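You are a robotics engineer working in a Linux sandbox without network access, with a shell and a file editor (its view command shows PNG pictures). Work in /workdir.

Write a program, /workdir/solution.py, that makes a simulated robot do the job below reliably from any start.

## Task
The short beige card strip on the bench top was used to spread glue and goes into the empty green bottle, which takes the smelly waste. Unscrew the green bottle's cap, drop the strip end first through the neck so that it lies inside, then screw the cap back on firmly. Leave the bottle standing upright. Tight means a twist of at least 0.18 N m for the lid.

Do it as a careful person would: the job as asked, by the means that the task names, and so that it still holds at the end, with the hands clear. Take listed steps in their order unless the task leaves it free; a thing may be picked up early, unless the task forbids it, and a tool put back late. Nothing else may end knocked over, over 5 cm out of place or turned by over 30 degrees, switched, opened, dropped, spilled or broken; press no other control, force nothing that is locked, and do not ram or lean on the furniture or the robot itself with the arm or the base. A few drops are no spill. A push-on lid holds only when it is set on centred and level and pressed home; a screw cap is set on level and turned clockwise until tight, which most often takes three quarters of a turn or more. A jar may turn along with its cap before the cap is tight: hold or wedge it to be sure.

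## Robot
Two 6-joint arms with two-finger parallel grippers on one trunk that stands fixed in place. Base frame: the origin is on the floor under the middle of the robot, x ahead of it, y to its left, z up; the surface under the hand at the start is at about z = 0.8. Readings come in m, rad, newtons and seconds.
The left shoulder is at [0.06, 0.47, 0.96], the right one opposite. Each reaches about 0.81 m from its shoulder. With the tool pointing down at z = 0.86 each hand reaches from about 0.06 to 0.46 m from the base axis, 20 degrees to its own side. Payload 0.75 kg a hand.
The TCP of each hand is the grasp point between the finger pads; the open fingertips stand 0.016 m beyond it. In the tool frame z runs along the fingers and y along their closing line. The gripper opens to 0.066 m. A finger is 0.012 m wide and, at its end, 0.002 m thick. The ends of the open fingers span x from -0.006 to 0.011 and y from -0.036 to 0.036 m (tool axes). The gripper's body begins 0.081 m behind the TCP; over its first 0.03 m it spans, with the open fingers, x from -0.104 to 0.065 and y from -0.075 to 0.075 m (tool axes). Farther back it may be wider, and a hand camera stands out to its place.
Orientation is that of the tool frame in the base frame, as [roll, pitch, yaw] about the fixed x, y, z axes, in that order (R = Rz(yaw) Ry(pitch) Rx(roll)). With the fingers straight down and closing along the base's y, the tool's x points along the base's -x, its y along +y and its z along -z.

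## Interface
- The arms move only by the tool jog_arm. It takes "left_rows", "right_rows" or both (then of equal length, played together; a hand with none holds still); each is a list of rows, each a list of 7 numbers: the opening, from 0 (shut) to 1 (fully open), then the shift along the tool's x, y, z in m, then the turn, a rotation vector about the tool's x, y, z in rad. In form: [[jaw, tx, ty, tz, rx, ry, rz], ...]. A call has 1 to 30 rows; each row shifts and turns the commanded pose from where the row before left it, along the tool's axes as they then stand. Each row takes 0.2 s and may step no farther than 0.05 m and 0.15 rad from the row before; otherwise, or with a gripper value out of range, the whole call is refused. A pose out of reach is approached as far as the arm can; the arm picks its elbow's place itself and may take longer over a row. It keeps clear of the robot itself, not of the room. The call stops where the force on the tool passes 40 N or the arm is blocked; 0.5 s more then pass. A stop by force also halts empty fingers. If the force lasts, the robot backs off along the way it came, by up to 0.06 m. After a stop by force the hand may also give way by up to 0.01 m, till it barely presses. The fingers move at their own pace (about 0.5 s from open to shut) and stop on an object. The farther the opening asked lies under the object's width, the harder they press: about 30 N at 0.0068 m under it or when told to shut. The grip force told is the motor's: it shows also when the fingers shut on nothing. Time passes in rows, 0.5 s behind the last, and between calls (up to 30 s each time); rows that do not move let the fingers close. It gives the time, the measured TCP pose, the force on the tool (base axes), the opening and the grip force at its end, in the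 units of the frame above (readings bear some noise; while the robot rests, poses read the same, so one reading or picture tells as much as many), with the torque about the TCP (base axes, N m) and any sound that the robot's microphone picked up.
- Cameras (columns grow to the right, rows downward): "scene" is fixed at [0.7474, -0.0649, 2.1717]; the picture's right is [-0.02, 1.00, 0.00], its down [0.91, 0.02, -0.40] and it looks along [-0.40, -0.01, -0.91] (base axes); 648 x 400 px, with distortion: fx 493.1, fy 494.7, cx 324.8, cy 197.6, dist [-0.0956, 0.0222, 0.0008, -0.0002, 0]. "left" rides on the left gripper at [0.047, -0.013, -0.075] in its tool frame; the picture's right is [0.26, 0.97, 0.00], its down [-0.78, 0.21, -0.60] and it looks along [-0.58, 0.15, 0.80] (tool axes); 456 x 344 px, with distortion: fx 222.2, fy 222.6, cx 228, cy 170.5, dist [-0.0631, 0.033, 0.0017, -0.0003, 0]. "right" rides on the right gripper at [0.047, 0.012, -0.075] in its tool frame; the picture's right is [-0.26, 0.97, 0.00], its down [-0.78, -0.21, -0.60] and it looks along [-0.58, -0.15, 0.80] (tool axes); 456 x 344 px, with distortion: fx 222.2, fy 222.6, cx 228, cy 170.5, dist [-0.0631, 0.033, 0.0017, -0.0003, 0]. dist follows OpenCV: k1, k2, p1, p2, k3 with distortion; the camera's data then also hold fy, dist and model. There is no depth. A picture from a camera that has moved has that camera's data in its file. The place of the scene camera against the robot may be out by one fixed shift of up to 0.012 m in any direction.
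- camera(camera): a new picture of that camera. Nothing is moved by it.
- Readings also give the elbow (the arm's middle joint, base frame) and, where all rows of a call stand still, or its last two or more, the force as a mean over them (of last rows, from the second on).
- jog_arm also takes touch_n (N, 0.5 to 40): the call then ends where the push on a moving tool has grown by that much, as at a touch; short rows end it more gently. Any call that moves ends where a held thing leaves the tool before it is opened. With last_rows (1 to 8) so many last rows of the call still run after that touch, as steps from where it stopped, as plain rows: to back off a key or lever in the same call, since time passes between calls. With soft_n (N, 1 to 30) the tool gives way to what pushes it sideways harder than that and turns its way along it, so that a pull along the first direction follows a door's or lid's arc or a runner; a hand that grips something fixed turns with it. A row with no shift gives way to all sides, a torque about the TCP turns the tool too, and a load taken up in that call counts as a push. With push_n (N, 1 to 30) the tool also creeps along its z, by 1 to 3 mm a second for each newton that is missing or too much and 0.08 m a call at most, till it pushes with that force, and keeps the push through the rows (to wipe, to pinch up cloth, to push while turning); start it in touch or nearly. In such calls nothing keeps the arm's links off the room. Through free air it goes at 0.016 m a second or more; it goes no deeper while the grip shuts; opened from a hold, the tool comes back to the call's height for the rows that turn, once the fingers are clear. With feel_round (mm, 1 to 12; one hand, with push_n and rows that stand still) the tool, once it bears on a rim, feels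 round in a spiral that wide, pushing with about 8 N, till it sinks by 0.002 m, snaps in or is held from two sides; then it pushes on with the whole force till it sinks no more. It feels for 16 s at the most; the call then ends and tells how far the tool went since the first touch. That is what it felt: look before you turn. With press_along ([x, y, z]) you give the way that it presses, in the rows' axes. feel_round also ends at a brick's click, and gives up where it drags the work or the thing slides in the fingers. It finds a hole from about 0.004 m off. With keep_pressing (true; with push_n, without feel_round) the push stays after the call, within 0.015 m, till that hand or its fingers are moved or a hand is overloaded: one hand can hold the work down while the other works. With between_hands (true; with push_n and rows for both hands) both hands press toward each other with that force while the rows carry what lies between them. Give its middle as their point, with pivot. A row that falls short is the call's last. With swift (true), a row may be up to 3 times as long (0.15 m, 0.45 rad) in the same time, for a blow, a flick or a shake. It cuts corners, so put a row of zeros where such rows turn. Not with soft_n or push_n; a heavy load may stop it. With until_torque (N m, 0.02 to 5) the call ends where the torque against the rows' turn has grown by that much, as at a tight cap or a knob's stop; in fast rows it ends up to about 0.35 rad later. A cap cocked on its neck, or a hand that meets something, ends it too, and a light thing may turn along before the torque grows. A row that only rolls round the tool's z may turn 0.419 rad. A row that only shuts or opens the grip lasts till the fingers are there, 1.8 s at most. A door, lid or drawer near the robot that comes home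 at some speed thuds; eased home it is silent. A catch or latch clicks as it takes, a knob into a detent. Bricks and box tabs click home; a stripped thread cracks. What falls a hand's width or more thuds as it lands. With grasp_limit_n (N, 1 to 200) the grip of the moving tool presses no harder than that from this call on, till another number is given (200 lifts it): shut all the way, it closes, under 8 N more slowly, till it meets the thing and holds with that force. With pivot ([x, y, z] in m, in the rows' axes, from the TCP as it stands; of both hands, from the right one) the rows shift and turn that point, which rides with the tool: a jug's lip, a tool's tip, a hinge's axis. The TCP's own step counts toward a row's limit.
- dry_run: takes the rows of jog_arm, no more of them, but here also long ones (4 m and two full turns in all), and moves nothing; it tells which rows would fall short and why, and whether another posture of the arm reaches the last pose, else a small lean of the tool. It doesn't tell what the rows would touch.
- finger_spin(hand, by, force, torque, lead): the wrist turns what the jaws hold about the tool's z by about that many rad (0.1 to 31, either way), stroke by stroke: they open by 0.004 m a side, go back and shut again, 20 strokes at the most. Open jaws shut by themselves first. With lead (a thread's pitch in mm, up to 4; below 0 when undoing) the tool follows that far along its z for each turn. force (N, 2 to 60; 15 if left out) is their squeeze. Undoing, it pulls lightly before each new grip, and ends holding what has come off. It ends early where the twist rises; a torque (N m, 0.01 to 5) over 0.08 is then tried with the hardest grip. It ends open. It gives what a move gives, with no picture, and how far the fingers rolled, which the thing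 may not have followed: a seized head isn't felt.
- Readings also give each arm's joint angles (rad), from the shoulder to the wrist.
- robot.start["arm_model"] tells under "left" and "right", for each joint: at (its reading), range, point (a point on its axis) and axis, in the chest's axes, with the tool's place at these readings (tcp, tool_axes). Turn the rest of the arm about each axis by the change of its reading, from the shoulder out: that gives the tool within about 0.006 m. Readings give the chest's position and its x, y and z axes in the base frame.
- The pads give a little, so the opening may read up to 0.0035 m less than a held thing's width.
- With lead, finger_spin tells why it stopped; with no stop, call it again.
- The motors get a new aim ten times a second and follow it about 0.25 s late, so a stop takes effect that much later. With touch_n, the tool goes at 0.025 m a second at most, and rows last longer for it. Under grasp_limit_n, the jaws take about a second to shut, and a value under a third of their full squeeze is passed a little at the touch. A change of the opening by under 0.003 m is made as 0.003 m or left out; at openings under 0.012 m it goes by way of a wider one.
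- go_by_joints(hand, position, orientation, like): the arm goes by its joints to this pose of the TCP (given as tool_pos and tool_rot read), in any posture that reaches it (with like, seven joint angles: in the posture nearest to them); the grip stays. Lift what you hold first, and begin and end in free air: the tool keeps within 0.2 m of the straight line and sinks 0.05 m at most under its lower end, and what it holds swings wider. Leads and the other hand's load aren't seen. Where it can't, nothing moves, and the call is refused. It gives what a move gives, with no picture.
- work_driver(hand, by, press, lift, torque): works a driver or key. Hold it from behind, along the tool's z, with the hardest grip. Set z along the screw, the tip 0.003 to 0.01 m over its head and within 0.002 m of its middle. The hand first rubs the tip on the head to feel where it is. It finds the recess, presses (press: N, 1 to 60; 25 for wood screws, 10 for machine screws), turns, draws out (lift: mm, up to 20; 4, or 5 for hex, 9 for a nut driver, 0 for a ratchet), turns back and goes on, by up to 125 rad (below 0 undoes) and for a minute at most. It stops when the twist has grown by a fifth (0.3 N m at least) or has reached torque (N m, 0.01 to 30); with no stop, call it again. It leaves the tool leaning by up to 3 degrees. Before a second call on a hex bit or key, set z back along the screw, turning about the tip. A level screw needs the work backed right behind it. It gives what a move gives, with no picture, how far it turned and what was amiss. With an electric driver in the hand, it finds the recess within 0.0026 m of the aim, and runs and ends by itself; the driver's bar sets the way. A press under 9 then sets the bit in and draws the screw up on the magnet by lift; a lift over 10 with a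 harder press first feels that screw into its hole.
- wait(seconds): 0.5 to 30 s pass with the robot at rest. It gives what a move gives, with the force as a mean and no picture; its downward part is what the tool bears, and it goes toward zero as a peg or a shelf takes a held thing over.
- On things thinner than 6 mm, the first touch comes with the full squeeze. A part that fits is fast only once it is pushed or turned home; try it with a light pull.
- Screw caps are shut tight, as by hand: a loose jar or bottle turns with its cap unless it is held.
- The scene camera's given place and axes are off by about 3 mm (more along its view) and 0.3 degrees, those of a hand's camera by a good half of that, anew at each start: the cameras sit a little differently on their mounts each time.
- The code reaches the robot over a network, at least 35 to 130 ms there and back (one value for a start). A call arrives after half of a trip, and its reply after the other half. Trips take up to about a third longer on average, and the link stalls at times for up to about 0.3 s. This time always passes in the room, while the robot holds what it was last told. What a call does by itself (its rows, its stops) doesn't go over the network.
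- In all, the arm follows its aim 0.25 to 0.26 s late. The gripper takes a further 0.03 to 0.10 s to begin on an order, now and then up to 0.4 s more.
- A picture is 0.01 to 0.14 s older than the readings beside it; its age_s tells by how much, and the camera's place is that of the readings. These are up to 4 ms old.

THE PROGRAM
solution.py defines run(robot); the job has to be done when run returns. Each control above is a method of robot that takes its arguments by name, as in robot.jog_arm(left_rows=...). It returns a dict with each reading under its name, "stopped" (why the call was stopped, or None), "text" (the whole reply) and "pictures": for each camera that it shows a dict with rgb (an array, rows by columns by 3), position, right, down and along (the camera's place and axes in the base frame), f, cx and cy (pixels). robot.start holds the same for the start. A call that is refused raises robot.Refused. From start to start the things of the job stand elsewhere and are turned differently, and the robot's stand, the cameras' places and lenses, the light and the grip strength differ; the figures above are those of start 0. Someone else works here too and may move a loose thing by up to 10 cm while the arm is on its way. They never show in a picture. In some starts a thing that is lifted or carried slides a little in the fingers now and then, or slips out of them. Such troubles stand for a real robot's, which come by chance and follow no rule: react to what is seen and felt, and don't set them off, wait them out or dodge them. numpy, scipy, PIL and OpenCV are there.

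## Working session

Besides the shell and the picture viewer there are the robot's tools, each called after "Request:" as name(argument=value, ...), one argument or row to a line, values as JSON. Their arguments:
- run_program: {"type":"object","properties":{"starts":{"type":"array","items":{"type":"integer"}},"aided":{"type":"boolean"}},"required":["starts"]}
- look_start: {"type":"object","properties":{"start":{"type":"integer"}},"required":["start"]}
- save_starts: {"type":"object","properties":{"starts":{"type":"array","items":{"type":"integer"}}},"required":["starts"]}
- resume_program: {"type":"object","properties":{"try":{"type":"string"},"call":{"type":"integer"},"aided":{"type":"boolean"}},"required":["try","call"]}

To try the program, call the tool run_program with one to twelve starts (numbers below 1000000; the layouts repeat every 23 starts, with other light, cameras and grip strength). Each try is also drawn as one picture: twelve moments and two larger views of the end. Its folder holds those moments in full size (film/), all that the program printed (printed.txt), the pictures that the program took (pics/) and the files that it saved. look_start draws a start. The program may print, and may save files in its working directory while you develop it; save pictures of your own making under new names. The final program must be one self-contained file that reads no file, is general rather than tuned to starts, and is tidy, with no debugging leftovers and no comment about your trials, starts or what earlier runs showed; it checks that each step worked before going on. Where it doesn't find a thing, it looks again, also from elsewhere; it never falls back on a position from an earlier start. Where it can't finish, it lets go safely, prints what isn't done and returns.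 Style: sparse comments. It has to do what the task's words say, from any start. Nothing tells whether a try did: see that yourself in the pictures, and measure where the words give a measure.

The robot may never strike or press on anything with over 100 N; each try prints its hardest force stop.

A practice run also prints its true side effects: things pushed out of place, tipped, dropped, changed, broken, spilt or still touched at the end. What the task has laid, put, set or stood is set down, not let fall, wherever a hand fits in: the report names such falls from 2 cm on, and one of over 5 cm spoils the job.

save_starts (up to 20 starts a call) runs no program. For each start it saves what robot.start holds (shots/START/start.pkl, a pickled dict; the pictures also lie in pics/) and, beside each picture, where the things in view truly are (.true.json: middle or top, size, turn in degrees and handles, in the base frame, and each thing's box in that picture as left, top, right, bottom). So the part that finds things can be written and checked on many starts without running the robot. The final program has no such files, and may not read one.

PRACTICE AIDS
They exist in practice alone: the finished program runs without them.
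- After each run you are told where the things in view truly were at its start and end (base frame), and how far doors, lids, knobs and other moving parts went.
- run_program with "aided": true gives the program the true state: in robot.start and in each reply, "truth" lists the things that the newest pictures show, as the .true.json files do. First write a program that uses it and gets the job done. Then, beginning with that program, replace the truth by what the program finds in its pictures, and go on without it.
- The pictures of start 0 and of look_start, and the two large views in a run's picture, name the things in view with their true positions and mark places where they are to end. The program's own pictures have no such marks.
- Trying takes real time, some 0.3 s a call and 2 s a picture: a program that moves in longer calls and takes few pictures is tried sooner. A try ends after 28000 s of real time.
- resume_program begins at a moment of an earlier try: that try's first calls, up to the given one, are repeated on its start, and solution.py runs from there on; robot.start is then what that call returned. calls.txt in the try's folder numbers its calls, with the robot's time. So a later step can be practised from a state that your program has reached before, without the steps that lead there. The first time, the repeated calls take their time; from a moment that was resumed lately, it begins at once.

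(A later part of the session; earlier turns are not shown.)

Request:
run_program(
  starts=[830001,830002,830003,830004,830005,830006,830007,830008,830009,830010,830011,830012],
)

```text
start 830001: the program ran to its end; ended at 418 s after 202 calls; force stops 0; side effects: none; picture: runs/078_start830001/film.png
truly, at the start (base frame, m): thinner bottle middle [0.35, 0.147, 0.901], turned -172.0 degrees; card strip middle [0.423, 0.043, 0.801], turned 174.0 degrees; lid middle [0.35, 0.147, 0.998], turned -173.0 degrees; lasting margin middle [0.521, -0.348, 0.9], its own corners [[0.59, -0.32, 0.887], [0.472, -0.319, 0.914], [0.472, -0.372, 0.914], [0.59, -0.387, 0.887]], 44% lying open; bench stove knob middle [0.5, 0.358, 0.858], turned to 0.0 degrees (shut 0.0, open 150.0); lasting margin middle [0.521, -0.202, 0.901], its own corners [[0.59, -0.163, 0.887], [0.472, -0.178, 0.915], [0.472, -0.231, 0.916], [0.59, -0.23, 0.887]], 49% lying open; shoe on its last middle [0.59, -0.349, 0.853], turned 180.0 degrees; pincer handle middle [0.58, -0.485, 0.809], turned to 10.0 degrees (shut 0.0, open 42.0)
truly, at the end (base frame, m): thinner bottle middle [0.347, 0.152, 0.901], turned -172.0 degrees; lid middle [0.347, 0.152, 0.999], turned -168.0 degrees; lasting margin middle [0.521, -0.348, 0.9], its own corners [[0.59, -0.32, 0.887], [0.472, -0.319, 0.914], [0.472, -0.372, 0.914], [0.59, -0.387, 0.887]], 44% lying open; bench stove knob middle [0.5, 0.358, 0.858], turned to 0.0 degrees (shut 0.0, open 150.0); lasting margin middle [0.521, -0.202, 0.901], its own corners [[0.59, -0.163, 0.887], [0.472, -0.178, 0.915], [0.472, -0.231, 0.916], [0.59, -0.23, 0.887]], 49% lying open; shoe on its last middle [0.59, -0.349, 0.853], turned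 180.0 degrees; pincer handle middle [0.58, -0.485, 0.809], turned to 10.0 degrees (shut 0.0, open 42.0)
truly, parts that move: bench stove knob turns from 0 (shut) to 150 (open) degrees: 0 at the start, 0 to 0 on the way, 0 at the end; pincer handle turns from 0 (shut) to 42 (open) degrees: 10 at the start, 10 to 10 on the way, 10 at the end
Setback in drop_strip: the strip lay askew in the fingers and was drawn nearer
The cap bears 0.42 N m after 239 degrees.
Done: the strip is in the bottle and the cap is on tight.

start 830002: the program ran to its end; ended at 420 s after 208 calls; force stops 0; side effects: none; picture: runs/078_start830002/film.png
truly, at the start (base frame, m): thinner bottle middle [0.467, 0.112, 0.901], turned -170.0 degrees; card strip middle [0.48, -0.053, 0.801], turned 123.0 degrees; lid middle [0.467, 0.112, 0.998], turned -170.0 degrees; lasting margin middle [0.571, -0.348, 0.9], its own corners [[0.64, -0.32, 0.887], [0.522, -0.319, 0.914], [0.522, -0.372, 0.914], [0.64, -0.387, 0.887]], 44% lying open
truly, at the end (base frame, m): thinner bottle middle [0.468, 0.108, 0.901], turned -170.0 degrees; lasting margin middle [0.571, -0.348, 0.9], its own corners [[0.64, -0.32, 0.887], [0.522, -0.319, 0.914], [0.522, -0.372, 0.914], [0.64, -0.387, 0.887]], 44% lying open; bench stove knob middle [0.55, 0.358, 0.858], turned to 0.0 degrees (shut 0.0, open 150.0); lid middle [0.468, 0.108, 0.999], turned -159.0 degrees; lasting margin middle [0.571, -0.202, 0.901], its own corners [[0.64, -0.163, 0.887], [0.522, -0.178, 0.915], [0.522, -0.231, 0.916], [0.64, -0.23, 0.887]], 49% lying open
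truly, parts that move: bench stove knob turns from 0 (shut) to 150 (open) degrees: 0 at the start, 0 to 0 on the way, 0 at the end; pincer handle turns from 0 (shut) to 42 (open) degrees: 10 at the start, 10 to 10 on the way, 10 at the end
Setback in drop_strip: the strip is not where it was
The cap bears 0.35 N m after 242 degrees.
Done: the strip is in the bottle and the cap is on tight.

start 830003: the program ran to its end; ended at 551 s after 271 calls; force stops 1, the hardest at 40 N; side effects: none; picture: runs/078_start830003/film.png
truly, at the start (base frame, m): thinner bottle middle [0.389, 0.198, 0.901], turned -46.0 degrees; card strip middle [0.425, 0.103, 0.801], turned 63.0 degrees; lid middle [0.389, 0.198, 0.998], turned -46.0 degrees; lasting margin middle [0.571, -0.298, 0.9], its own corners [[0.64, -0.27, 0.887], [0.522, -0.269, 0.914], [0.522, -0.322, 0.914], [0.64, -0.337, 0.887]], 44% lying open; bench stove knob middle [0.55, 0.408, 0.858], turned to 0.0 degrees (shut 0.0, open 150.0)
truly, at the end (base frame, m): thinner bottle middle [0.389, 0.197, 0.901], turned -48.0 degrees; lid middle [0.389, 0.197, 0.999], turned -91.0 degrees; bench stove knob middle [0.55, 0.408, 0.858], turned to 0.0 degrees (shut 0.0, open 150.0); lasting margin middle [0.571, -0.298, 0.9], its own corners [[0.64, -0.27, 0.887], [0.522, -0.269, 0.914], [0.522, -0.322, 0.914], [0.64, -0.337, 0.887]], 44% lying open
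truly, parts that move: bench stove knob turns from 0 (shut) to 150 (open) degrees: 0 at the start, 0 to 0 on the way, 0 at the end; pincer handle turns from 0 (shut) to 42 (open) degrees: 10 at the start, 10 to 10 on the way, 10 at the end
Setback in drop_strip: the strip sits badly in the fingers
Setback in drop_strip: the bottle slid in the fingers
The cap bears 0.38 N m after 275 degrees.
Done: the strip is in the bottle and the cap is on tight.

start 830004: the program ran to its end; ended at 407 s after 182 calls; force stops 0; side effects: none; picture: runs/078_start830004/film.png
truly, at the start (base frame, m): thinner bottle middle [0.312, 0.097, 0.901], turned -169.0 degrees; card strip middle [0.301, 0.003, 0.801], turned -118.0 degrees; lid middle [0.312, 0.097, 0.998], turned -169.0 degrees; lasting margin middle [0.571, -0.348, 0.9], its own corners [[0.64, -0.32, 0.887], [0.522, -0.319, 0.914], [0.522, -0.372, 0.914], [0.64, -0.387, 0.887]], 44% lying open
truly, at the end (base frame, m): thinner bottle middle [0.311, 0.103, 0.901], turned -168.0 degrees; lid middle [0.311, 0.103, 0.999], turned -161.0 degrees; lasting margin middle [0.571, -0.348, 0.9], its own corners [[0.64, -0.32, 0.887], [0.522, -0.319, 0.914], [0.522, -0.372, 0.914], [0.64, -0.387, 0.887]], 44% lying open; bench stove knob middle [0.55, 0.358, 0.858], turned to 0.0 degrees (shut 0.0, open 150.0); lasting margin middle [0.571, -0.202, 0.901], its own corners [[0.64, -0.163, 0.887], [0.522, -0.178, 0.915], [0.522, -0.231, 0.916], [0.64, -0.23, 0.887]], 49% lying open
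truly, parts that move: bench stove knob turns from 0 (shut) to 150 (open) degrees: 0 at the start, 0 to 0 on the way, 0 at the end; pincer handle turns from 0 (shut) to 42 (open) degrees: 10 at the start, 10 to 10 on the way, 10 at the end
Setback in drop_strip: the strip is not seen in the bottle
The strip is out of sight, but it was let go in the neck and heard to land.
The cap bears 0.40 N m after 240 degrees.
Done: the strip is in the bottle and the cap is on tight.

start 830005: the program ran to its end; ended at 454 s after 235 calls; force stops 0; side effects: none; picture: runs/078_start830005/film.png
truly, at the start (base frame, m): thinner bottle middle [0.25, 0.159, 0.901], turned 11.0 degrees; card strip middle [0.381, 0.07, 0.801], turned -86.0 degrees; lid middle [0.25, 0.159, 0.998], turned 11.0 degrees; lasting margin middle [0.521, -0.348, 0.9], its own corners [[0.59, -0.32, 0.887], [0.472, -0.319, 0.914], [0.472, -0.372, 0.914], [0.59, -0.387, 0.887]], 44% lying open; bench stove knob middle [0.5, 0.358, 0.858], turned to 0.0 degrees (shut 0.0, open 150.0); shoe on its last middle [0.59, -0.349, 0.853], turned 180.0 degrees; pincer handle middle [0.58, -0.485, 0.809], turned to 10.0 degrees (shut 0.0, open 42.0)
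truly, at the end (base frame, m): thinner bottle middle [0.251, 0.154, 0.901], turned 10.0 degrees; lid middle [0.251, 0.154, 0.999], turned 23.0 degrees; lasting margin middle [0.521, -0.348, 0.9], its own corners [[0.59, -0.32, 0.887], [0.472, -0.319, 0.914], [0.472, -0.372, 0.914], [0.59, -0.387, 0.887]], 44% lying open; bench stove knob middle [0.5, 0.358, 0.858], turned to 0.0 degrees (shut 0.0, open 150.0); shoe on its last middle [0.59, -0.349, 0.853], turned 180.0 degrees
truly, parts that move: bench stove knob turns from 0 (shut) to 150 (open) degrees: 0 at the start, 0 to 0 on the way, 0 at the end; pincer handle turns from 0 (shut) to 42 (open) degrees: 10 at the start, 10 to 10 on the way, 10 at the end
Setback in unscrew: the bottle slid in the fingers
The cap bears 0.37 N m after 243 degrees.
Done: the strip is in the bottle and the cap is on tight.

start 830006: the program ran to its end; ended at 564 s after 274 calls; force stops 2, the hardest at 46 N; side effects: none; picture: runs/078_start830006/film.png
truly, at the start (base frame, m): thinner bottle middle [0.388, 0.281, 0.901], turned -70.0 degrees; card strip middle [0.359, 0.108, 0.801], turned 101.0 degrees; lid middle [0.388, 0.281, 0.998], turned -70.0 degrees; lasting margin middle [0.571, -0.348, 0.9], its own corners [[0.64, -0.32, 0.887], [0.522, -0.319, 0.914], [0.522, -0.372, 0.914], [0.64, -0.387, 0.887]], 44% lying open; bench stove knob middle [0.55, 0.358, 0.858], turned to 0.0 degrees (shut 0.0, open 150.0)
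truly, at the end (base frame, m): thinner bottle middle [0.389, 0.281, 0.901], turned -76.0 degrees; lid middle [0.389, 0.281, 0.999], turned -71.0 degrees; lasting margin middle [0.571, -0.348, 0.9], its own corners [[0.64, -0.32, 0.887], [0.522, -0.319, 0.914], [0.522, -0.372, 0.914], [0.64, -0.387, 0.887]], 44% lying open; bench stove knob middle [0.55, 0.358, 0.858], turned to 0.0 degrees (shut 0.0, open 150.0); lasting margin middle [0.571, -0.202, 0.901], its own corners [[0.64, -0.163, 0.887], [0.522, -0.178, 0.915], [0.522, -0.231, 0.916], [0.64, -0.23, 0.887]], 49% lying open
truly, parts that move: bench stove knob turns from 0 (shut) to 150 (open) degrees: 0 at the start, 0 to 0 on the way, 0 at the end; pincer handle turns from 0 (shut) to 42 (open) degrees: 10 at the start, 10 to 10 on the way, 10 at the end
Setback in drop_strip: stopped in row 3 (right hand): the force on the tool passed its limit at 40 N (the readings are from after the stop); the commanded pose is now the measured one
The cap bears 0.37 N m after 240 degrees.
Done: the strip is in the bottle and the cap is on tight.

start 830007: the program ran to its end; ended at 494 s after 241 calls; force stops 0; side effects: none; picture: runs/078_start830007/film.png
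truly, at the start (base frame, m): thinner bottle middle [0.302, 0.038, 0.901], turned 172.0 degrees; card strip middle [0.447, -0.084, 0.801], turned -80.0 degrees; lid middle [0.302, 0.038, 0.998], turned 172.0 degrees; lasting margin middle [0.521, -0.348, 0.9], its own corners [[0.59, -0.32, 0.887], [0.472, -0.319, 0.914], [0.472, -0.372, 0.914], [0.59, -0.387, 0.887]], 44% lying open; lasting margin middle [0.521, -0.202, 0.901], its own corners [[0.59, -0.163, 0.887], [0.472, -0.178, 0.915], [0.472, -0.231, 0.916], [0.59, -0.23, 0.887]], 49% lying open; shoe on its last middle [0.59, -0.349, 0.853], turned 180.0 degrees; pincer handle middle [0.58, -0.485, 0.809], turned to 10.0 degrees (shut 0.0, open 42.0)
truly, at the end (base frame, m): thinner bottle middle [0.302, 0.037, 0.901], turned 171.0 degrees; lasting margin middle [0.521, -0.348, 0.9], its own corners [[0.59, -0.32, 0.887], [0.472, -0.319, 0.914], [0.472, -0.372, 0.914], [0.59, -0.387, 0.887]], 44% lying open; bench stove knob middle [0.5, 0.358, 0.858], turned to 0.0 degrees (shut 0.0, open 150.0); lasting margin middle [0.521, -0.202, 0.901], its own corners [[0.59, -0.163, 0.887], [0.472, -0.178, 0.915], [0.472, -0.231, 0.916], [0.59, -0.23, 0.887]], 49% lying open; shoe on its last middle [0.59, -0.349, 0.853], turned 180.0 degrees; lid middle [0.302, 0.037, 0.999], turned 175.0 degrees; pincer handle middle [0.58, -0.485, 0.809], turned to 10.0 degrees (shut 0.0, open 42.0); pincers middle [0.578, -0.506, 0.809], turned 9.0 degrees
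truly, parts that move: pincer handle turns from 0 (shut) to 42 (open) degrees: 10 at the start, 10 to 10 on the way, 10 at the end; bench stove knob turns from 0 (shut) to 150 (open) degrees: 0 at the start, 0 to 0 on the way, 0 at the end
Setback in drop_strip: the strip lay askew in the fingers and was drawn nearer
Setback in drop_strip: the strip lay askew in the fingers and was drawn nearer
The cap bears 0.34 N m after 241 degrees.
Done: the strip is in the bottle and the cap is on tight.

start 830008: the program ran to its end; ended at 507 s after 244 calls; force stops 0; side effects: none; picture: runs/078_start830008/film.png
truly, at the start (base frame, m): thinner bottle middle [0.363, 0.266, 0.901], turned 73.0 degrees; card strip middle [0.411, -0.094, 0.801], turned -109.0 degrees; lid middle [0.363, 0.266, 0.998], turned 73.0 degrees; lasting margin middle [0.571, -0.348, 0.9], its own corners [[0.64, -0.32, 0.887], [0.522, -0.319, 0.914], [0.522, -0.372, 0.914], [0.64, -0.387, 0.887]], 44% lying open; bench stove knob middle [0.55, 0.358, 0.858], turned to 0.0 degrees (shut 0.0, open 150.0)
truly, at the end (base frame, m): thinner bottle middle [0.365, 0.267, 0.901], turned 73.0 degrees; lid middle [0.365, 0.267, 0.998], turned 78.0 degrees; lasting margin middle [0.571, -0.348, 0.9], its own corners [[0.64, -0.32, 0.887], [0.522, -0.319, 0.914], [0.522, -0.372, 0.914], [0.64, -0.387, 0.887]], 44% lying open; bench stove knob middle [0.55, 0.358, 0.858], turned to 0.0 degrees (shut 0.0, open 150.0); lasting margin middle [0.571, -0.202, 0.901], its own corners [[0.64, -0.163, 0.887], [0.522, -0.178, 0.915], [0.522, -0.231, 0.916], [0.64, -0.23, 0.887]], 49% lying open
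truly, parts that move: bench stove knob turns from 0 (shut) to 150 (open) degrees: 0 at the start, 0 to 0 on the way, 0 at the end; pincer handle turns from 0 (shut) to 42 (open) degrees: 10 at the start, 10 to 10 on the way, 10 at the end
Setback in drop_strip: the strip is not seen in the bottle
The strip is out of sight, but it was let go in the neck and heard to land.
The cap bears 0.35 N m after 240 degrees.
Done: the strip is in the bottle and the cap is on tight.

start 830009: the program ran to its end; ended at 451 s after 208 calls; force stops 0; side effects: none; picture: runs/078_start830009/film.png
truly, at the start (base frame, m): thinner bottle middle [0.353, 0.153, 0.901], turned 138.0 degrees; card strip middle [0.47, 0.105, 0.801], turned 108.0 degrees; lid middle [0.353, 0.153, 0.998], turned 138.0 degrees; lasting margin middle [0.571, -0.348, 0.9], its own corners [[0.64, -0.32, 0.887], [0.522, -0.319, 0.914], [0.522, -0.372, 0.914], [0.64, -0.387, 0.887]], 44% lying open; bench stove knob middle [0.55, 0.358, 0.858], turned to 0.0 degrees (shut 0.0, open 150.0)
truly, at the end (base frame, m): thinner bottle middle [0.353, 0.154, 0.901], turned 137.0 degrees; lid middle [0.353, 0.154, 0.999], turned 150.0 degrees; lasting margin middle [0.571, -0.348, 0.9], its own corners [[0.64, -0.32, 0.887], [0.522, -0.319, 0.914], [0.522, -0.372, 0.914], [0.64, -0.387, 0.887]], 44% lying open; bench stove knob middle [0.55, 0.358, 0.858], turned to 0.0 degrees (shut 0.0, open 150.0)
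truly, parts that move: bench stove knob turns from 0 (shut) to 150 (open) degrees: 0 at the start, 0 to 0 on the way, 0 at the end; pincer handle turns from 0 (shut) to 42 (open) degrees: 10 at the start, 10 to 10 on the way, 10 at the end
Setback in drop_strip: the strip is not seen in the bottle
The strip is out of sight, but it was let go in the neck and heard to land.
The cap bears 0.34 N m after 242 degrees.
Done: the strip is in the bottle and the cap is on tight.

start 830010: the program ran to its end; ended at 380 s after 188 calls; force stops 0; side effects: none; picture: runs/078_start830010/film.png
truly, at the start (base frame, m): thinner bottle middle [0.403, 0.086, 0.901], turned -37.0 degrees; card strip middle [0.401, 0.004, 0.801], turned 164.0 degrees; lid middle [0.403, 0.086, 0.998], turned -37.0 degrees; lasting margin middle [0.571, -0.348, 0.9], its own corners [[0.64, -0.32, 0.887], [0.522, -0.319, 0.914], [0.522, -0.372, 0.914], [0.64, -0.387, 0.887]], 44% lying open; bench stove knob middle [0.55, 0.358, 0.858], turned to 0.0 degrees (shut 0.0, open 150.0)
truly, at the end (base frame, m): thinner bottle middle [0.406, 0.086, 0.901], turned -39.0 degrees; lasting margin middle [0.571, -0.348, 0.9], its own corners [[0.64, -0.32, 0.887], [0.522, -0.319, 0.914], [0.522, -0.372, 0.914], [0.64, -0.387, 0.887]], 44% lying open; bench stove knob middle [0.55, 0.358, 0.858], turned to 0.0 degrees (shut 0.0, open 150.0); lid middle [0.406, 0.086, 0.998], turned -59.0 degrees; lasting margin middle [0.571, -0.202, 0.901], its own corners [[0.64, -0.163, 0.887], [0.522, -0.178, 0.915], [0.522, -0.231, 0.916], [0.64, -0.23, 0.887]], 49% lying open
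truly, parts that move: bench stove knob turns from 0 (shut) to 150 (open) degrees: 0 at the start, 0 to 0 on the way, 0 at the end
The cap bears 0.37 N m after 243 degrees.
Done: the strip is in the bottle and the cap is on tight.

start 830011: the program ran to its end; ended at 492 s after 229 calls; force stops 0; side effects: none; picture: runs/078_start830011/film.png
truly, at the start (base frame, m): thinner bottle middle [0.361, 0.089, 0.901], turned -116.0 degrees; card strip middle [0.406, -0.13, 0.801], turned -106.0 degrees; lid middle [0.361, 0.089, 0.998], turned -116.0 degrees; lasting margin middle [0.521, -0.348, 0.9], its own corners [[0.59, -0.32, 0.887], [0.472, -0.319, 0.914], [0.472, -0.372, 0.914], [0.59, -0.387, 0.887]], 44% lying open; lasting margin middle [0.521, -0.202, 0.901], its own corners [[0.59, -0.163, 0.887], [0.472, -0.178, 0.915], [0.472, -0.231, 0.916], [0.59, -0.23, 0.887]], 49% lying open; shoe on its last middle [0.59, -0.349, 0.853], turned 180.0 degrees; pincer handle middle [0.58, -0.485, 0.809], turned to 10.0 degrees (shut 0.0, open 42.0)
truly, at the end (base frame, m): thinner bottle middle [0.364, 0.091, 0.901], turned -118.0 degrees; lasting margin middle [0.521, -0.348, 0.9], its own corners [[0.59, -0.32, 0.887], [0.472, -0.319, 0.914], [0.472, -0.372, 0.914], [0.59, -0.387, 0.887]], 44% lying open; bench stove knob middle [0.5, 0.358, 0.858], turned to 0.0 degrees (shut 0.0, open 150.0); lid middle [0.364, 0.091, 0.999], turned -127.0 degrees; lasting margin middle [0.521, -0.202, 0.901], its own corners [[0.59, -0.163, 0.887], [0.472, -0.178, 0.915], [0.472, -0.231, 0.916], [0.59, -0.23, 0.887]], 49% lying open; shoe on its last middle [0.59, -0.349, 0.853], turned 180.0 degrees
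truly, parts that move: pincer handle turns from 0 (shut) to 42 (open) degrees: 10 at the start, 10 to 10 on the way, 10 at the end; bench stove knob turns from 0 (shut) to 150 (open) degrees: 0 at the start, 0 to 0 on the way, 0 at the end
Setback in drop_strip: the strip is not where it was
Setback in drop_strip: the strip lay askew in the fingers and was drawn nearer
Setback in drop_strip: the strip is not seen in the bottle
The strip is out of sight, but it was let go in the neck and heard to land.
The cap bears 0.35 N m after 288 degrees.
Done: the strip is in the bottle and the cap is on tight.

start 830012: the program ran to its end; ended at 511 s after 254 calls; force stops 0; side effects: none; picture: runs/078_start830012/film.png
truly, at the start (base frame, m): thinner bottle middle [0.479, 0.224, 0.901], turned 169.0 degrees; card strip middle [0.432, -0.058, 0.801], turned 158.0 degrees; lid middle [0.479, 0.224, 0.998], turned 169.0 degrees; lasting margin middle [0.571, -0.298, 0.9], its own corners [[0.64, -0.27, 0.887], [0.522, -0.269, 0.914], [0.522, -0.322, 0.914], [0.64, -0.337, 0.887]], 44% lying open
truly, at the end (base frame, m): thinner bottle middle [0.48, 0.225, 0.901], turned 170.0 degrees; lid middle [0.48, 0.225, 0.999], turned 176.0 degrees; bench stove knob middle [0.55, 0.408, 0.858], turned to 0.0 degrees (shut 0.0, open 150.0); lasting margin middle [0.571, -0.298, 0.9], its own corners [[0.64, -0.27, 0.887], [0.522, -0.269, 0.914], [0.522, -0.322, 0.914], [0.64, -0.337, 0.887]], 44% lying open
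truly, parts that move: bench stove knob turns from 0 (shut) to 150 (open) degrees: 0 at the start, 0 to 0 on the way, 0 at the end; pincer handle turns from 0 (shut) to 42 (open) degrees: 10 at the start, 10 to 10 on the way, 10 at the end
Setback in drop_strip: the strip is not where it was
Setback in drop_strip: the strip slipped out of the fingers
The cap bears 0.36 N m after 240 degrees.
Done: the strip is in the bottle and the cap is on tight.
```

```bash
cd /workdir && python3 /tmp/t43.py 078; diff -r src /tmp/src_063 && echo src-unchanged; grep -n -A8 "def grip" src/d_hand.py; sed -n 575,582p solution.py
```

```text
none /workdir/runs/078_start830010
src-unchanged
307:    def grip(self, gap, force=200):
308-        self.opening = min(gap / self.WIDEST, 1.0)
309-        self.play([np.zeros(6)] * (4 if force > 30 else 10), grasp_limit_n=force)
310-        note(' ', self.side[0], 'grip', gap, self.read('finger_gap'), self.read('gripper_force'), self.pose()[0].round(4))  #D
311-        return self.gap()
    def sweep(self, points, R):
        """The room that the arm takes up at these points, or None if it cannot go straight between them."""
        postures = [self.solve(p, R, margin=0.04) for p in points]
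        awkward = any(q is None or abs(q[4]) < 0.25 or abs(q[5]) > 2.9 for q in postures)
        if awkward or np.ptp(postures, axis=0).max() > 1.3:
            return None
        return np.concatenate([self.hull(q) for q in postures])
```

View /tmp/m.png

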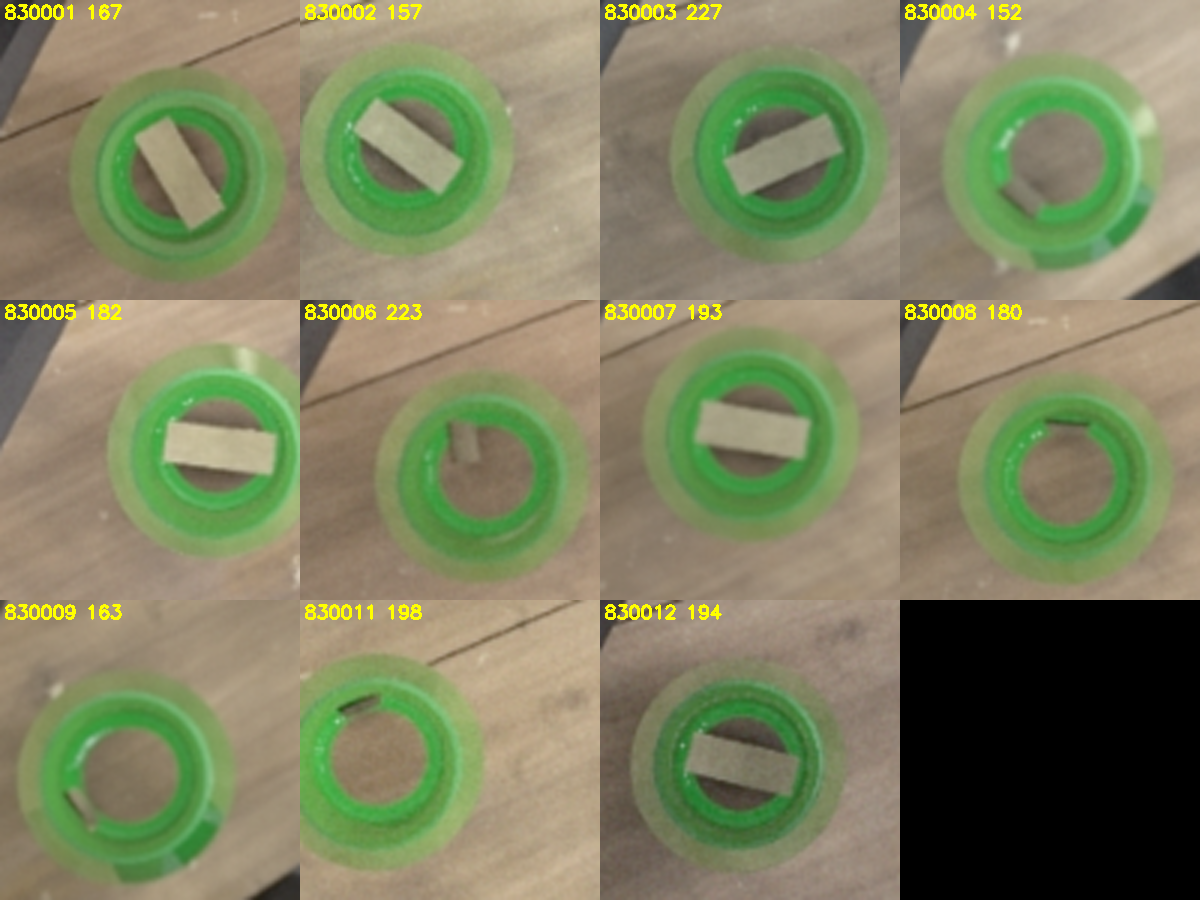

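```bash
cd /workdir && for s in 830003 830006; do echo == $s; python3 - <<EOF
L=[l.split() for l in open('/workdir/runs/078_start$s/calls.txt')]
t0=0; out=''
for n,t,_,name in [l[:4] for l in L]:
    t=float(t)
    if 60<=int(n)<=150: out+=('[%s cam] '%n if name=='camera' else '%s:%.1f '%(n,t-t0))
    t0=t
print(out)
EOF
done; cat > solution.py <<'EOF'
def run(robot):
    s = robot.start
    print(s['time'], [(k, s[k]) for k in s if k.endswith(('tool_pos', 'wrist_force', 'finger_gap', 'joint angles'))], s['stopped'], s['text'].split('\n')[-2:])
EOF
```

```text
== 830003
[60 cam] 61:2.9 62:4.5 [63 cam] 64:6.0 [65 cam] 66:2.6 [67 cam] 68:1.2 69:1.4 70:1.2 71:1.2 72:1.2 73:1.2 74:1.5 75:4.2 76:2.0 77:2.4 78:6.7 79:1.4 [80 cam] 81:4.6 [82 cam] 83:3.3 [84 cam] 85:3.8 86:7.2 87:1.2 88:2.0 89:1.6 90:1.2 91:1.1 92:1.4 93:0.9 94:2.4 95:3.4 [96 cam] [97 cam] 98:3.2 [99 cam] 100:5.9 [101 cam] 102:5.1 [103 cam] 104:7.9 105:1.4 106:4.4 [107 cam] 108:5.1 [109 cam] 110:5.8 [111 cam] 112:1.3 [113 cam] 114:1.3 [115 cam] 116:1.4 [117 cam] 118:2.0 119:1.8 [120 cam] 121:3.8 122:1.3 123:1.8 [124 cam] 125:3.5 126:1.2 127:1.2 128:1.1 129:1.2 130:1.6 [131 cam] 132:2.9 133:1.4 134:2.6 135:5.2 [136 cam] [137 cam] 138:3.1 [139 cam] 140:5.7 [141 cam] 142:6.0 [143 cam] 144:5.0 145:2.5 [146 cam] 147:7.5 [148 cam] 149:2.3 [150 cam] 
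== 830006
60:2.0 61:1.5 62:1.2 63:1.2 64:1.4 65:1.6 66:2.5 67:2.6 68:1.7 69:2.6 70:5.3 71:3.2 [72 cam] 73:2.7 74:4.6 [75 cam] 76:6.1 [77 cam] 78:2.5 [79 cam] 80:1.3 81:1.2 82:1.3 83:1.6 84:1.3 85:1.2 86:1.2 87:1.6 88:4.4 89:2.1 90:2.4 91:1.3 92:6.4 93:2.0 94:1.6 95:1.3 96:1.2 97:1.6 98:0.9 99:2.4 100:3.5 [101 cam] [102 cam] 103:3.3 [104 cam] 105:5.8 [106 cam] 107:6.1 [108 cam] 109:8.9 110:1.4 111:4.3 [112 cam] 113:5.0 [114 cam] 115:6.3 [116 cam] 117:1.4 [118 cam] 119:1.3 [120 cam] 121:1.4 [122 cam] 123:2.0 124:1.6 [125 cam] 126:3.6 127:1.2 128:2.2 [129 cam] 130:3.2 131:1.3 132:1.2 133:1.2 134:1.2 135:1.6 [136 cam] 137:3.9 138:1.5 139:2.6 140:1.6 141:5.0 [142 cam] 143:8.1 [144 cam] 145:2.0 [146 cam] 147:1.3 148:1.2 149:1.2 150:1.2 
```

Request:
resume_program(
  try="078_start830003",
  call=93,
)

```text
start 830003: the program ran to its end; ended at 189 s after 0 calls; force stops 1, the hardest at 40 N; side effects: none; picture: runs/079_start830003/film.png
truly, at the start (base frame, m): thinner bottle middle [0.389, 0.198, 0.901], turned -46.0 degrees; card strip middle [0.425, 0.103, 0.801], turned 63.0 degrees; lid middle [0.389, 0.198, 0.998], turned -46.0 degrees; lasting margin middle [0.571, -0.298, 0.9], its own corners [[0.64, -0.27, 0.887], [0.522, -0.269, 0.914], [0.522, -0.322, 0.914], [0.64, -0.337, 0.887]], 44% lying open; bench stove knob middle [0.55, 0.408, 0.858], turned to 0.0 degrees (shut 0.0, open 150.0)
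truly, at the end (base frame, m): thinner bottle middle [0.358, 0.167, 0.901], turned -47.0 degrees; card strip middle [0.344, -0.328, 0.801], turned -11.0 degrees; lasting margin middle [0.571, -0.298, 0.9], its own corners [[0.64, -0.27, 0.887], [0.522, -0.269, 0.914], [0.522, -0.322, 0.914], [0.64, -0.337, 0.887]], 44% lying open; lasting margin middle [0.571, -0.152, 0.901], its own corners [[0.64, -0.113, 0.887], [0.522, -0.128, 0.915], [0.522, -0.181, 0.916], [0.64, -0.18, 0.887]], 49% lying open; pincer handle middle [0.63, -0.435, 0.809], turned to 10.0 degrees (shut 0.0, open 42.0); shoe on its last middle [0.64, -0.299, 0.853], turned 180.0 degrees; pincers middle [0.628, -0.456, 0.809], turned 9.0 degrees; lid middle [0.365, 0.386, 0.808], turned 141.0 degrees; shoe on its last middle [0.64, -0.151, 0.853], turned -180.0 degrees; bench stove knob middle [0.55, 0.408, 0.858], turned to 0.0 degrees (shut 0.0, open 150.0); shoe hammer middle [0.675, -0.574, 0.814], turned -7.0 degrees
truly, parts that move: bench stove knob turns from 0 (shut) to 150 (open) degrees: 0 at the start, 0 to 0 on the way, 0 at the end; pincer handle turns from 0 (shut) to 42 (open) degrees: 10 at the start, 10 to 10 on the way, 10 at the end
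189.0 [('left_tool_pos', [0.258, 0.454, 1.1315]), ('left_wrist_force', [0.1, 0.0, 1.8]), ('left_finger_gap', 0.0659), ('left_joint angles', [0.075, -0.515, 0.0, 1.813, 0.007, 1.815, 0.138]), ('right_tool_pos', [0.336, -0.3261, 0.8211]), ('right_wrist_force', [1.2, -2.5, -0.2]), ('right_finger_gap', 0.0414), ('right_joint angles', [0.84, 0.145, 0.0, 2.566, -1.506, 0.578, 2.361])] stopped in row 1 (right hand): the force on the tool passed its limit at 40 N (the readings are from after the stop); the commanded pose is now the measured one ['stops so far: 1, the hardest at 40 N', 'stopped in row 1 (right hand): the force on the tool passed its limit at 40 N (the readings are from after the stop); the commanded pose is now the measured one']
```

Request:
resume_program(
  try="078_start830006",
  call=98,
)

```text
start 830006: the program ran to its end; ended at 203 s after 0 calls; force stops 2, the hardest at 46 N; side effects: thinner bottle was pushed out of place; picture: runs/080_start830006/film.png
truly, at the start (base frame, m): thinner bottle middle [0.388, 0.281, 0.901], turned -70.0 degrees; card strip middle [0.359, 0.108, 0.801], turned 101.0 degrees; lid middle [0.388, 0.281, 0.998], turned -70.0 degrees; lasting margin middle [0.571, -0.348, 0.9], its own corners [[0.64, -0.32, 0.887], [0.522, -0.319, 0.914], [0.522, -0.372, 0.914], [0.64, -0.387, 0.887]], 44% lying open; bench stove knob middle [0.55, 0.358, 0.858], turned to 0.0 degrees (shut 0.0, open 150.0)
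truly, at the end (base frame, m): thinner bottle middle [0.421, 0.162, 0.901], turned -76.0 degrees; card strip middle [0.34, -0.335, 0.801], turned -9.0 degrees; lasting margin middle [0.571, -0.348, 0.9], its own corners [[0.64, -0.32, 0.887], [0.522, -0.319, 0.914], [0.522, -0.372, 0.914], [0.64, -0.387, 0.887]], 44% lying open; lasting margin middle [0.571, -0.202, 0.901], its own corners [[0.64, -0.163, 0.887], [0.522, -0.178, 0.915], [0.522, -0.231, 0.916], [0.64, -0.23, 0.887]], 49% lying open; shoe on its last middle [0.64, -0.349, 0.853], turned 180.0 degrees; pincer handle middle [0.63, -0.485, 0.809], turned to 10.0 degrees (shut 0.0, open 42.0); lid middle [0.364, 0.361, 0.808], turned 106.0 degrees; pincers middle [0.628, -0.506, 0.809], turned 9.0 degrees; shoe on its last middle [0.64, -0.201, 0.853], turned -180.0 degrees; bench stove knob middle [0.55, 0.358, 0.858], turned to 0.0 degrees (shut 0.0, open 150.0); shoe on its last middle [0.64, -0.051, 0.853], turned -180.0 degrees
truly, parts that move: bench stove knob turns from 0 (shut) to 150 (open) degrees: 0 at the start, 0 to 0 on the way, 0 at the end; pincer handle turns from 0 (shut) to 42 (open) degrees: 10 at the start, 10 to 10 on the way, 10 at the end
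203.3 [('left_tool_pos', [0.2748, 0.447, 1.1359]), ('left_wrist_force', [-1.2, -1.0, -1.2]), ('left_finger_gap', 0.066), ('left_joint angles', [0.059, -0.45, 0.0, 1.754, 0.054, 1.822, 0.089]), ('right_tool_pos', [0.3193, -0.3261, 0.8193]), ('right_wrist_force', [0.0, -1.5, 1.7]), ('right_finger_gap', 0.0318), ('right_joint angles', [0.78, 0.073, 0.0, 2.562, -1.185, 0.449, 2.016])] stopped in row 1 (right hand): the force on the tool passed its limit at 46 N (the readings are from after the stop); the commanded pose is now the measured one ['stops so far: 2, the hardest at 46 N', 'stopped in row 1 (right hand): the force on the tool passed its limit at 46 N (the readings are from after the stop); the commanded pose is now the measured one']
```

```bash
cd /workdir && cp /tmp/solution_063.py solution.py; sed -n 608,660p solution.py; sed -n 779,830p solution.py; sed -n 1006,1018p solution.py
```

```text
    def holds(self):
        return bool(self.load) and abs(self.gap() / self.load.width - 1) < 0.13

    def take(self, load):
        self.load, self.seat = load, load.seats[0]
        return self.holds()

    def check_load(self):
        if self.load and not self.holds():
            raise Setback(f'the {self.load.name} slipped out of the fingers')

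    def tip(self):
        return self.seat[0] + self.seat[1] @ self.load.tip

    def load_tilt(self):
        """The tilt of the hand at which the held thing lies as it did on the bench."""
        return self.load.tilt + rotvec(self.seat[1] @ self.load.seats[0][1].T)[1]

    def look_past_load(self, bench=None):
        self.check_load()
        view, (p, R) = self.look(bench), self.pose()
        if self.load:
            view.hide(p + (self.seat[0] + self.load.corners @ self.seat[1].T) @ R.T)
        return view

    def see_load(self, enough):
        """Renews the seat of the held thing if this share of its outline is met. Tells whether it was."""
        self.check_load()
        view, load, (p, R) = self.look(), self.load, self.pose()
        fits = [fit(view, load.outline, p + R @ origin, R @ axes, load.spread, load.reaches)
                for origin, axes in [self.seat, *load.seats]]
        best = max(f[2] for f in fits)
        good = [f[:2] for f in fits if f[2] > best - 0.05]
        origin, axes = min(good, key=lambda f: norm(f[0] - p - R @ self.seat[0]))
        if best > enough:
            self.seat = R.T @ (origin - p), R.T @ axes
        return best > enough

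    def learn(self, view, p, R, covariance):
        self.doubt += np.diag(np.repeat([0.0007, 0.002, 0.0003], 3) ** 2)
        tip, _, J = self.chain(self.joints() + self.offsets)
        J[:3] += np.cross(J[3:].T, view.p - tip - self.shift).T
        H = np.c_[J, np.eye(6, 3)]
        miss = np.r_[p - view.p, rotvec(R @ view.R.T)]
        spread = H @ self.doubt @ H.T + 6 * covariance + np.diag(np.repeat([0.0007, 0.003], 3) ** 2)
        if miss @ np.linalg.solve(spread, miss) > 45:
            self.doubt *= 2
            return
        gain = self.doubt @ H.T @ np.linalg.inv(spread)
        step = gain @ miss
        self.offsets, self.shift = self.offsets + step[:6], self.shift + step[6:]
        self.doubt -= gain @ H @ self.doubt

def seats(origin, axes, pivot, shifts, pitches):
    """A frame after each slide along its own axes and each turn about the line between the fingers."""
    turns = [turn([0, pitch, 0]) for pitch in pitches]
    return [(pivot + T @ (origin + axes @ shift - pivot), T @ axes) for shift in product(*shifts) for T in turns]


def held_cap():
    top = CAP_GRIP * UP
    return Load('cap', CAP_GAP, 0.0, cap_outline, rims(CAP), -CAP_H * UP,
                seats(top, np.diag([1, -1, -1]), top, (ASIDE, ASIDE, [0]), (0, 0.1, -0.1)),
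                [0.004, 0.003, 0.004, 0.01, 0.1], (8, 5, 3, 2, 2))


def held_strip(plan):
    free, axes = 0.04 - 0.009 * np.tan(abs(plan.skew)), turn([0, plan.tilt - np.pi / 2, 0])
    corners = np.array(list(product((-0.001, 0.001), (-STRIP_W / 2, STRIP_W / 2), (free - STRIP_L, free))))
    pinch, shifts = TIP - 0.001 * axes[:, 0], ([0], ASIDE, (0, -0.004, 0.004, -0.008, 0.008))
    return Load('strip', STRIP_GAP, plan.tilt, partial(strip_outline, free=free), corners, free * UP,
                seats(pinch, axes, pinch, shifts, (0, -0.15, 0.15, 0.3, 0.45)),
                [0.002, 0.003, 0.004, 0.02, 0.1], (7, 4, 3, 2, 2))


def held_bottle(hand, foot, capped):
    (p, R), shifts = hand.pose(), ((0, -0.012, -0.024, 0.012), [0], (0, -0.012))
    axes = R.T @ turn(hand.heading(foot) * UP)
    return Load('bottle', hand.gap(), 0.0, partial(bottle_outline, capped=capped), rims(BODY), 0 * UP,
                seats(R.T @ (foot - p), axes, 0 * UP, shifts, (0, -0.15, 0.15, -0.3, 0.3)),
                [0.02, 0.004, 0.01, 0.03, 0.2], (24, 14, 8, 4, 2, 2))


def pinch_pose(plan, middle, axis):
    axis = axis * np.sign(axis @ plan.along)
    R = tool_axes(bearing(axis) + plan.skew, plan.tilt)
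    return middle - (0.015 - 0.009 * np.tan(abs(plan.skew))) * axis - R @ TIP, R


def from_bottle(points, foot):
    outside = apart(points, foot[..., None, :]) - np.interp(points[:, 2] - BENCH, *CAPPED.T)
    above = points[:, 2] - BENCH - CAP_TOP
    return (np.hypot(outside.clip(0), above.clip(0)) + np.maximum(outside, above).clip(None, 0)).min(-1)


class Job:
    def __init__(self, robot):
        self.robot = Robot(robot)
        self.left, self.right = Hand(self.robot, 'left'), Hand(self.robot, 'right')
        self.bench = self.foot = self.home = self.strip = self.cap = None
        self.capped = self.tight = self.upset = True
        self.landed, self.tried = False, []

    # Moving about

    def side_grip(self, foot, back=0.0):
        heading = self.right.heading(foot)
        return foot + GRIP_Z * UP - back * toward(heading), tool_axes(heading, GRIP_TILT)

    def can_hold(self, foot):
        return self.right.solve(*self.side_grip(foot, -0.005), margin=0.04) is not None

    def drop_axes(self, hand, foot, tilt, lean=0.0):
        """The hand's axes that hang a strip, pinched with this tilt, end down and leaning in its own plane."""
        side = np.sign(hand.shoulder[1])
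        heading = hand.heading(foot) + 0.25 * side
        return turn(side * lean * toward(heading)) @ tool_axes(heading, np.pi / 2 - tilt, np.pi)
```

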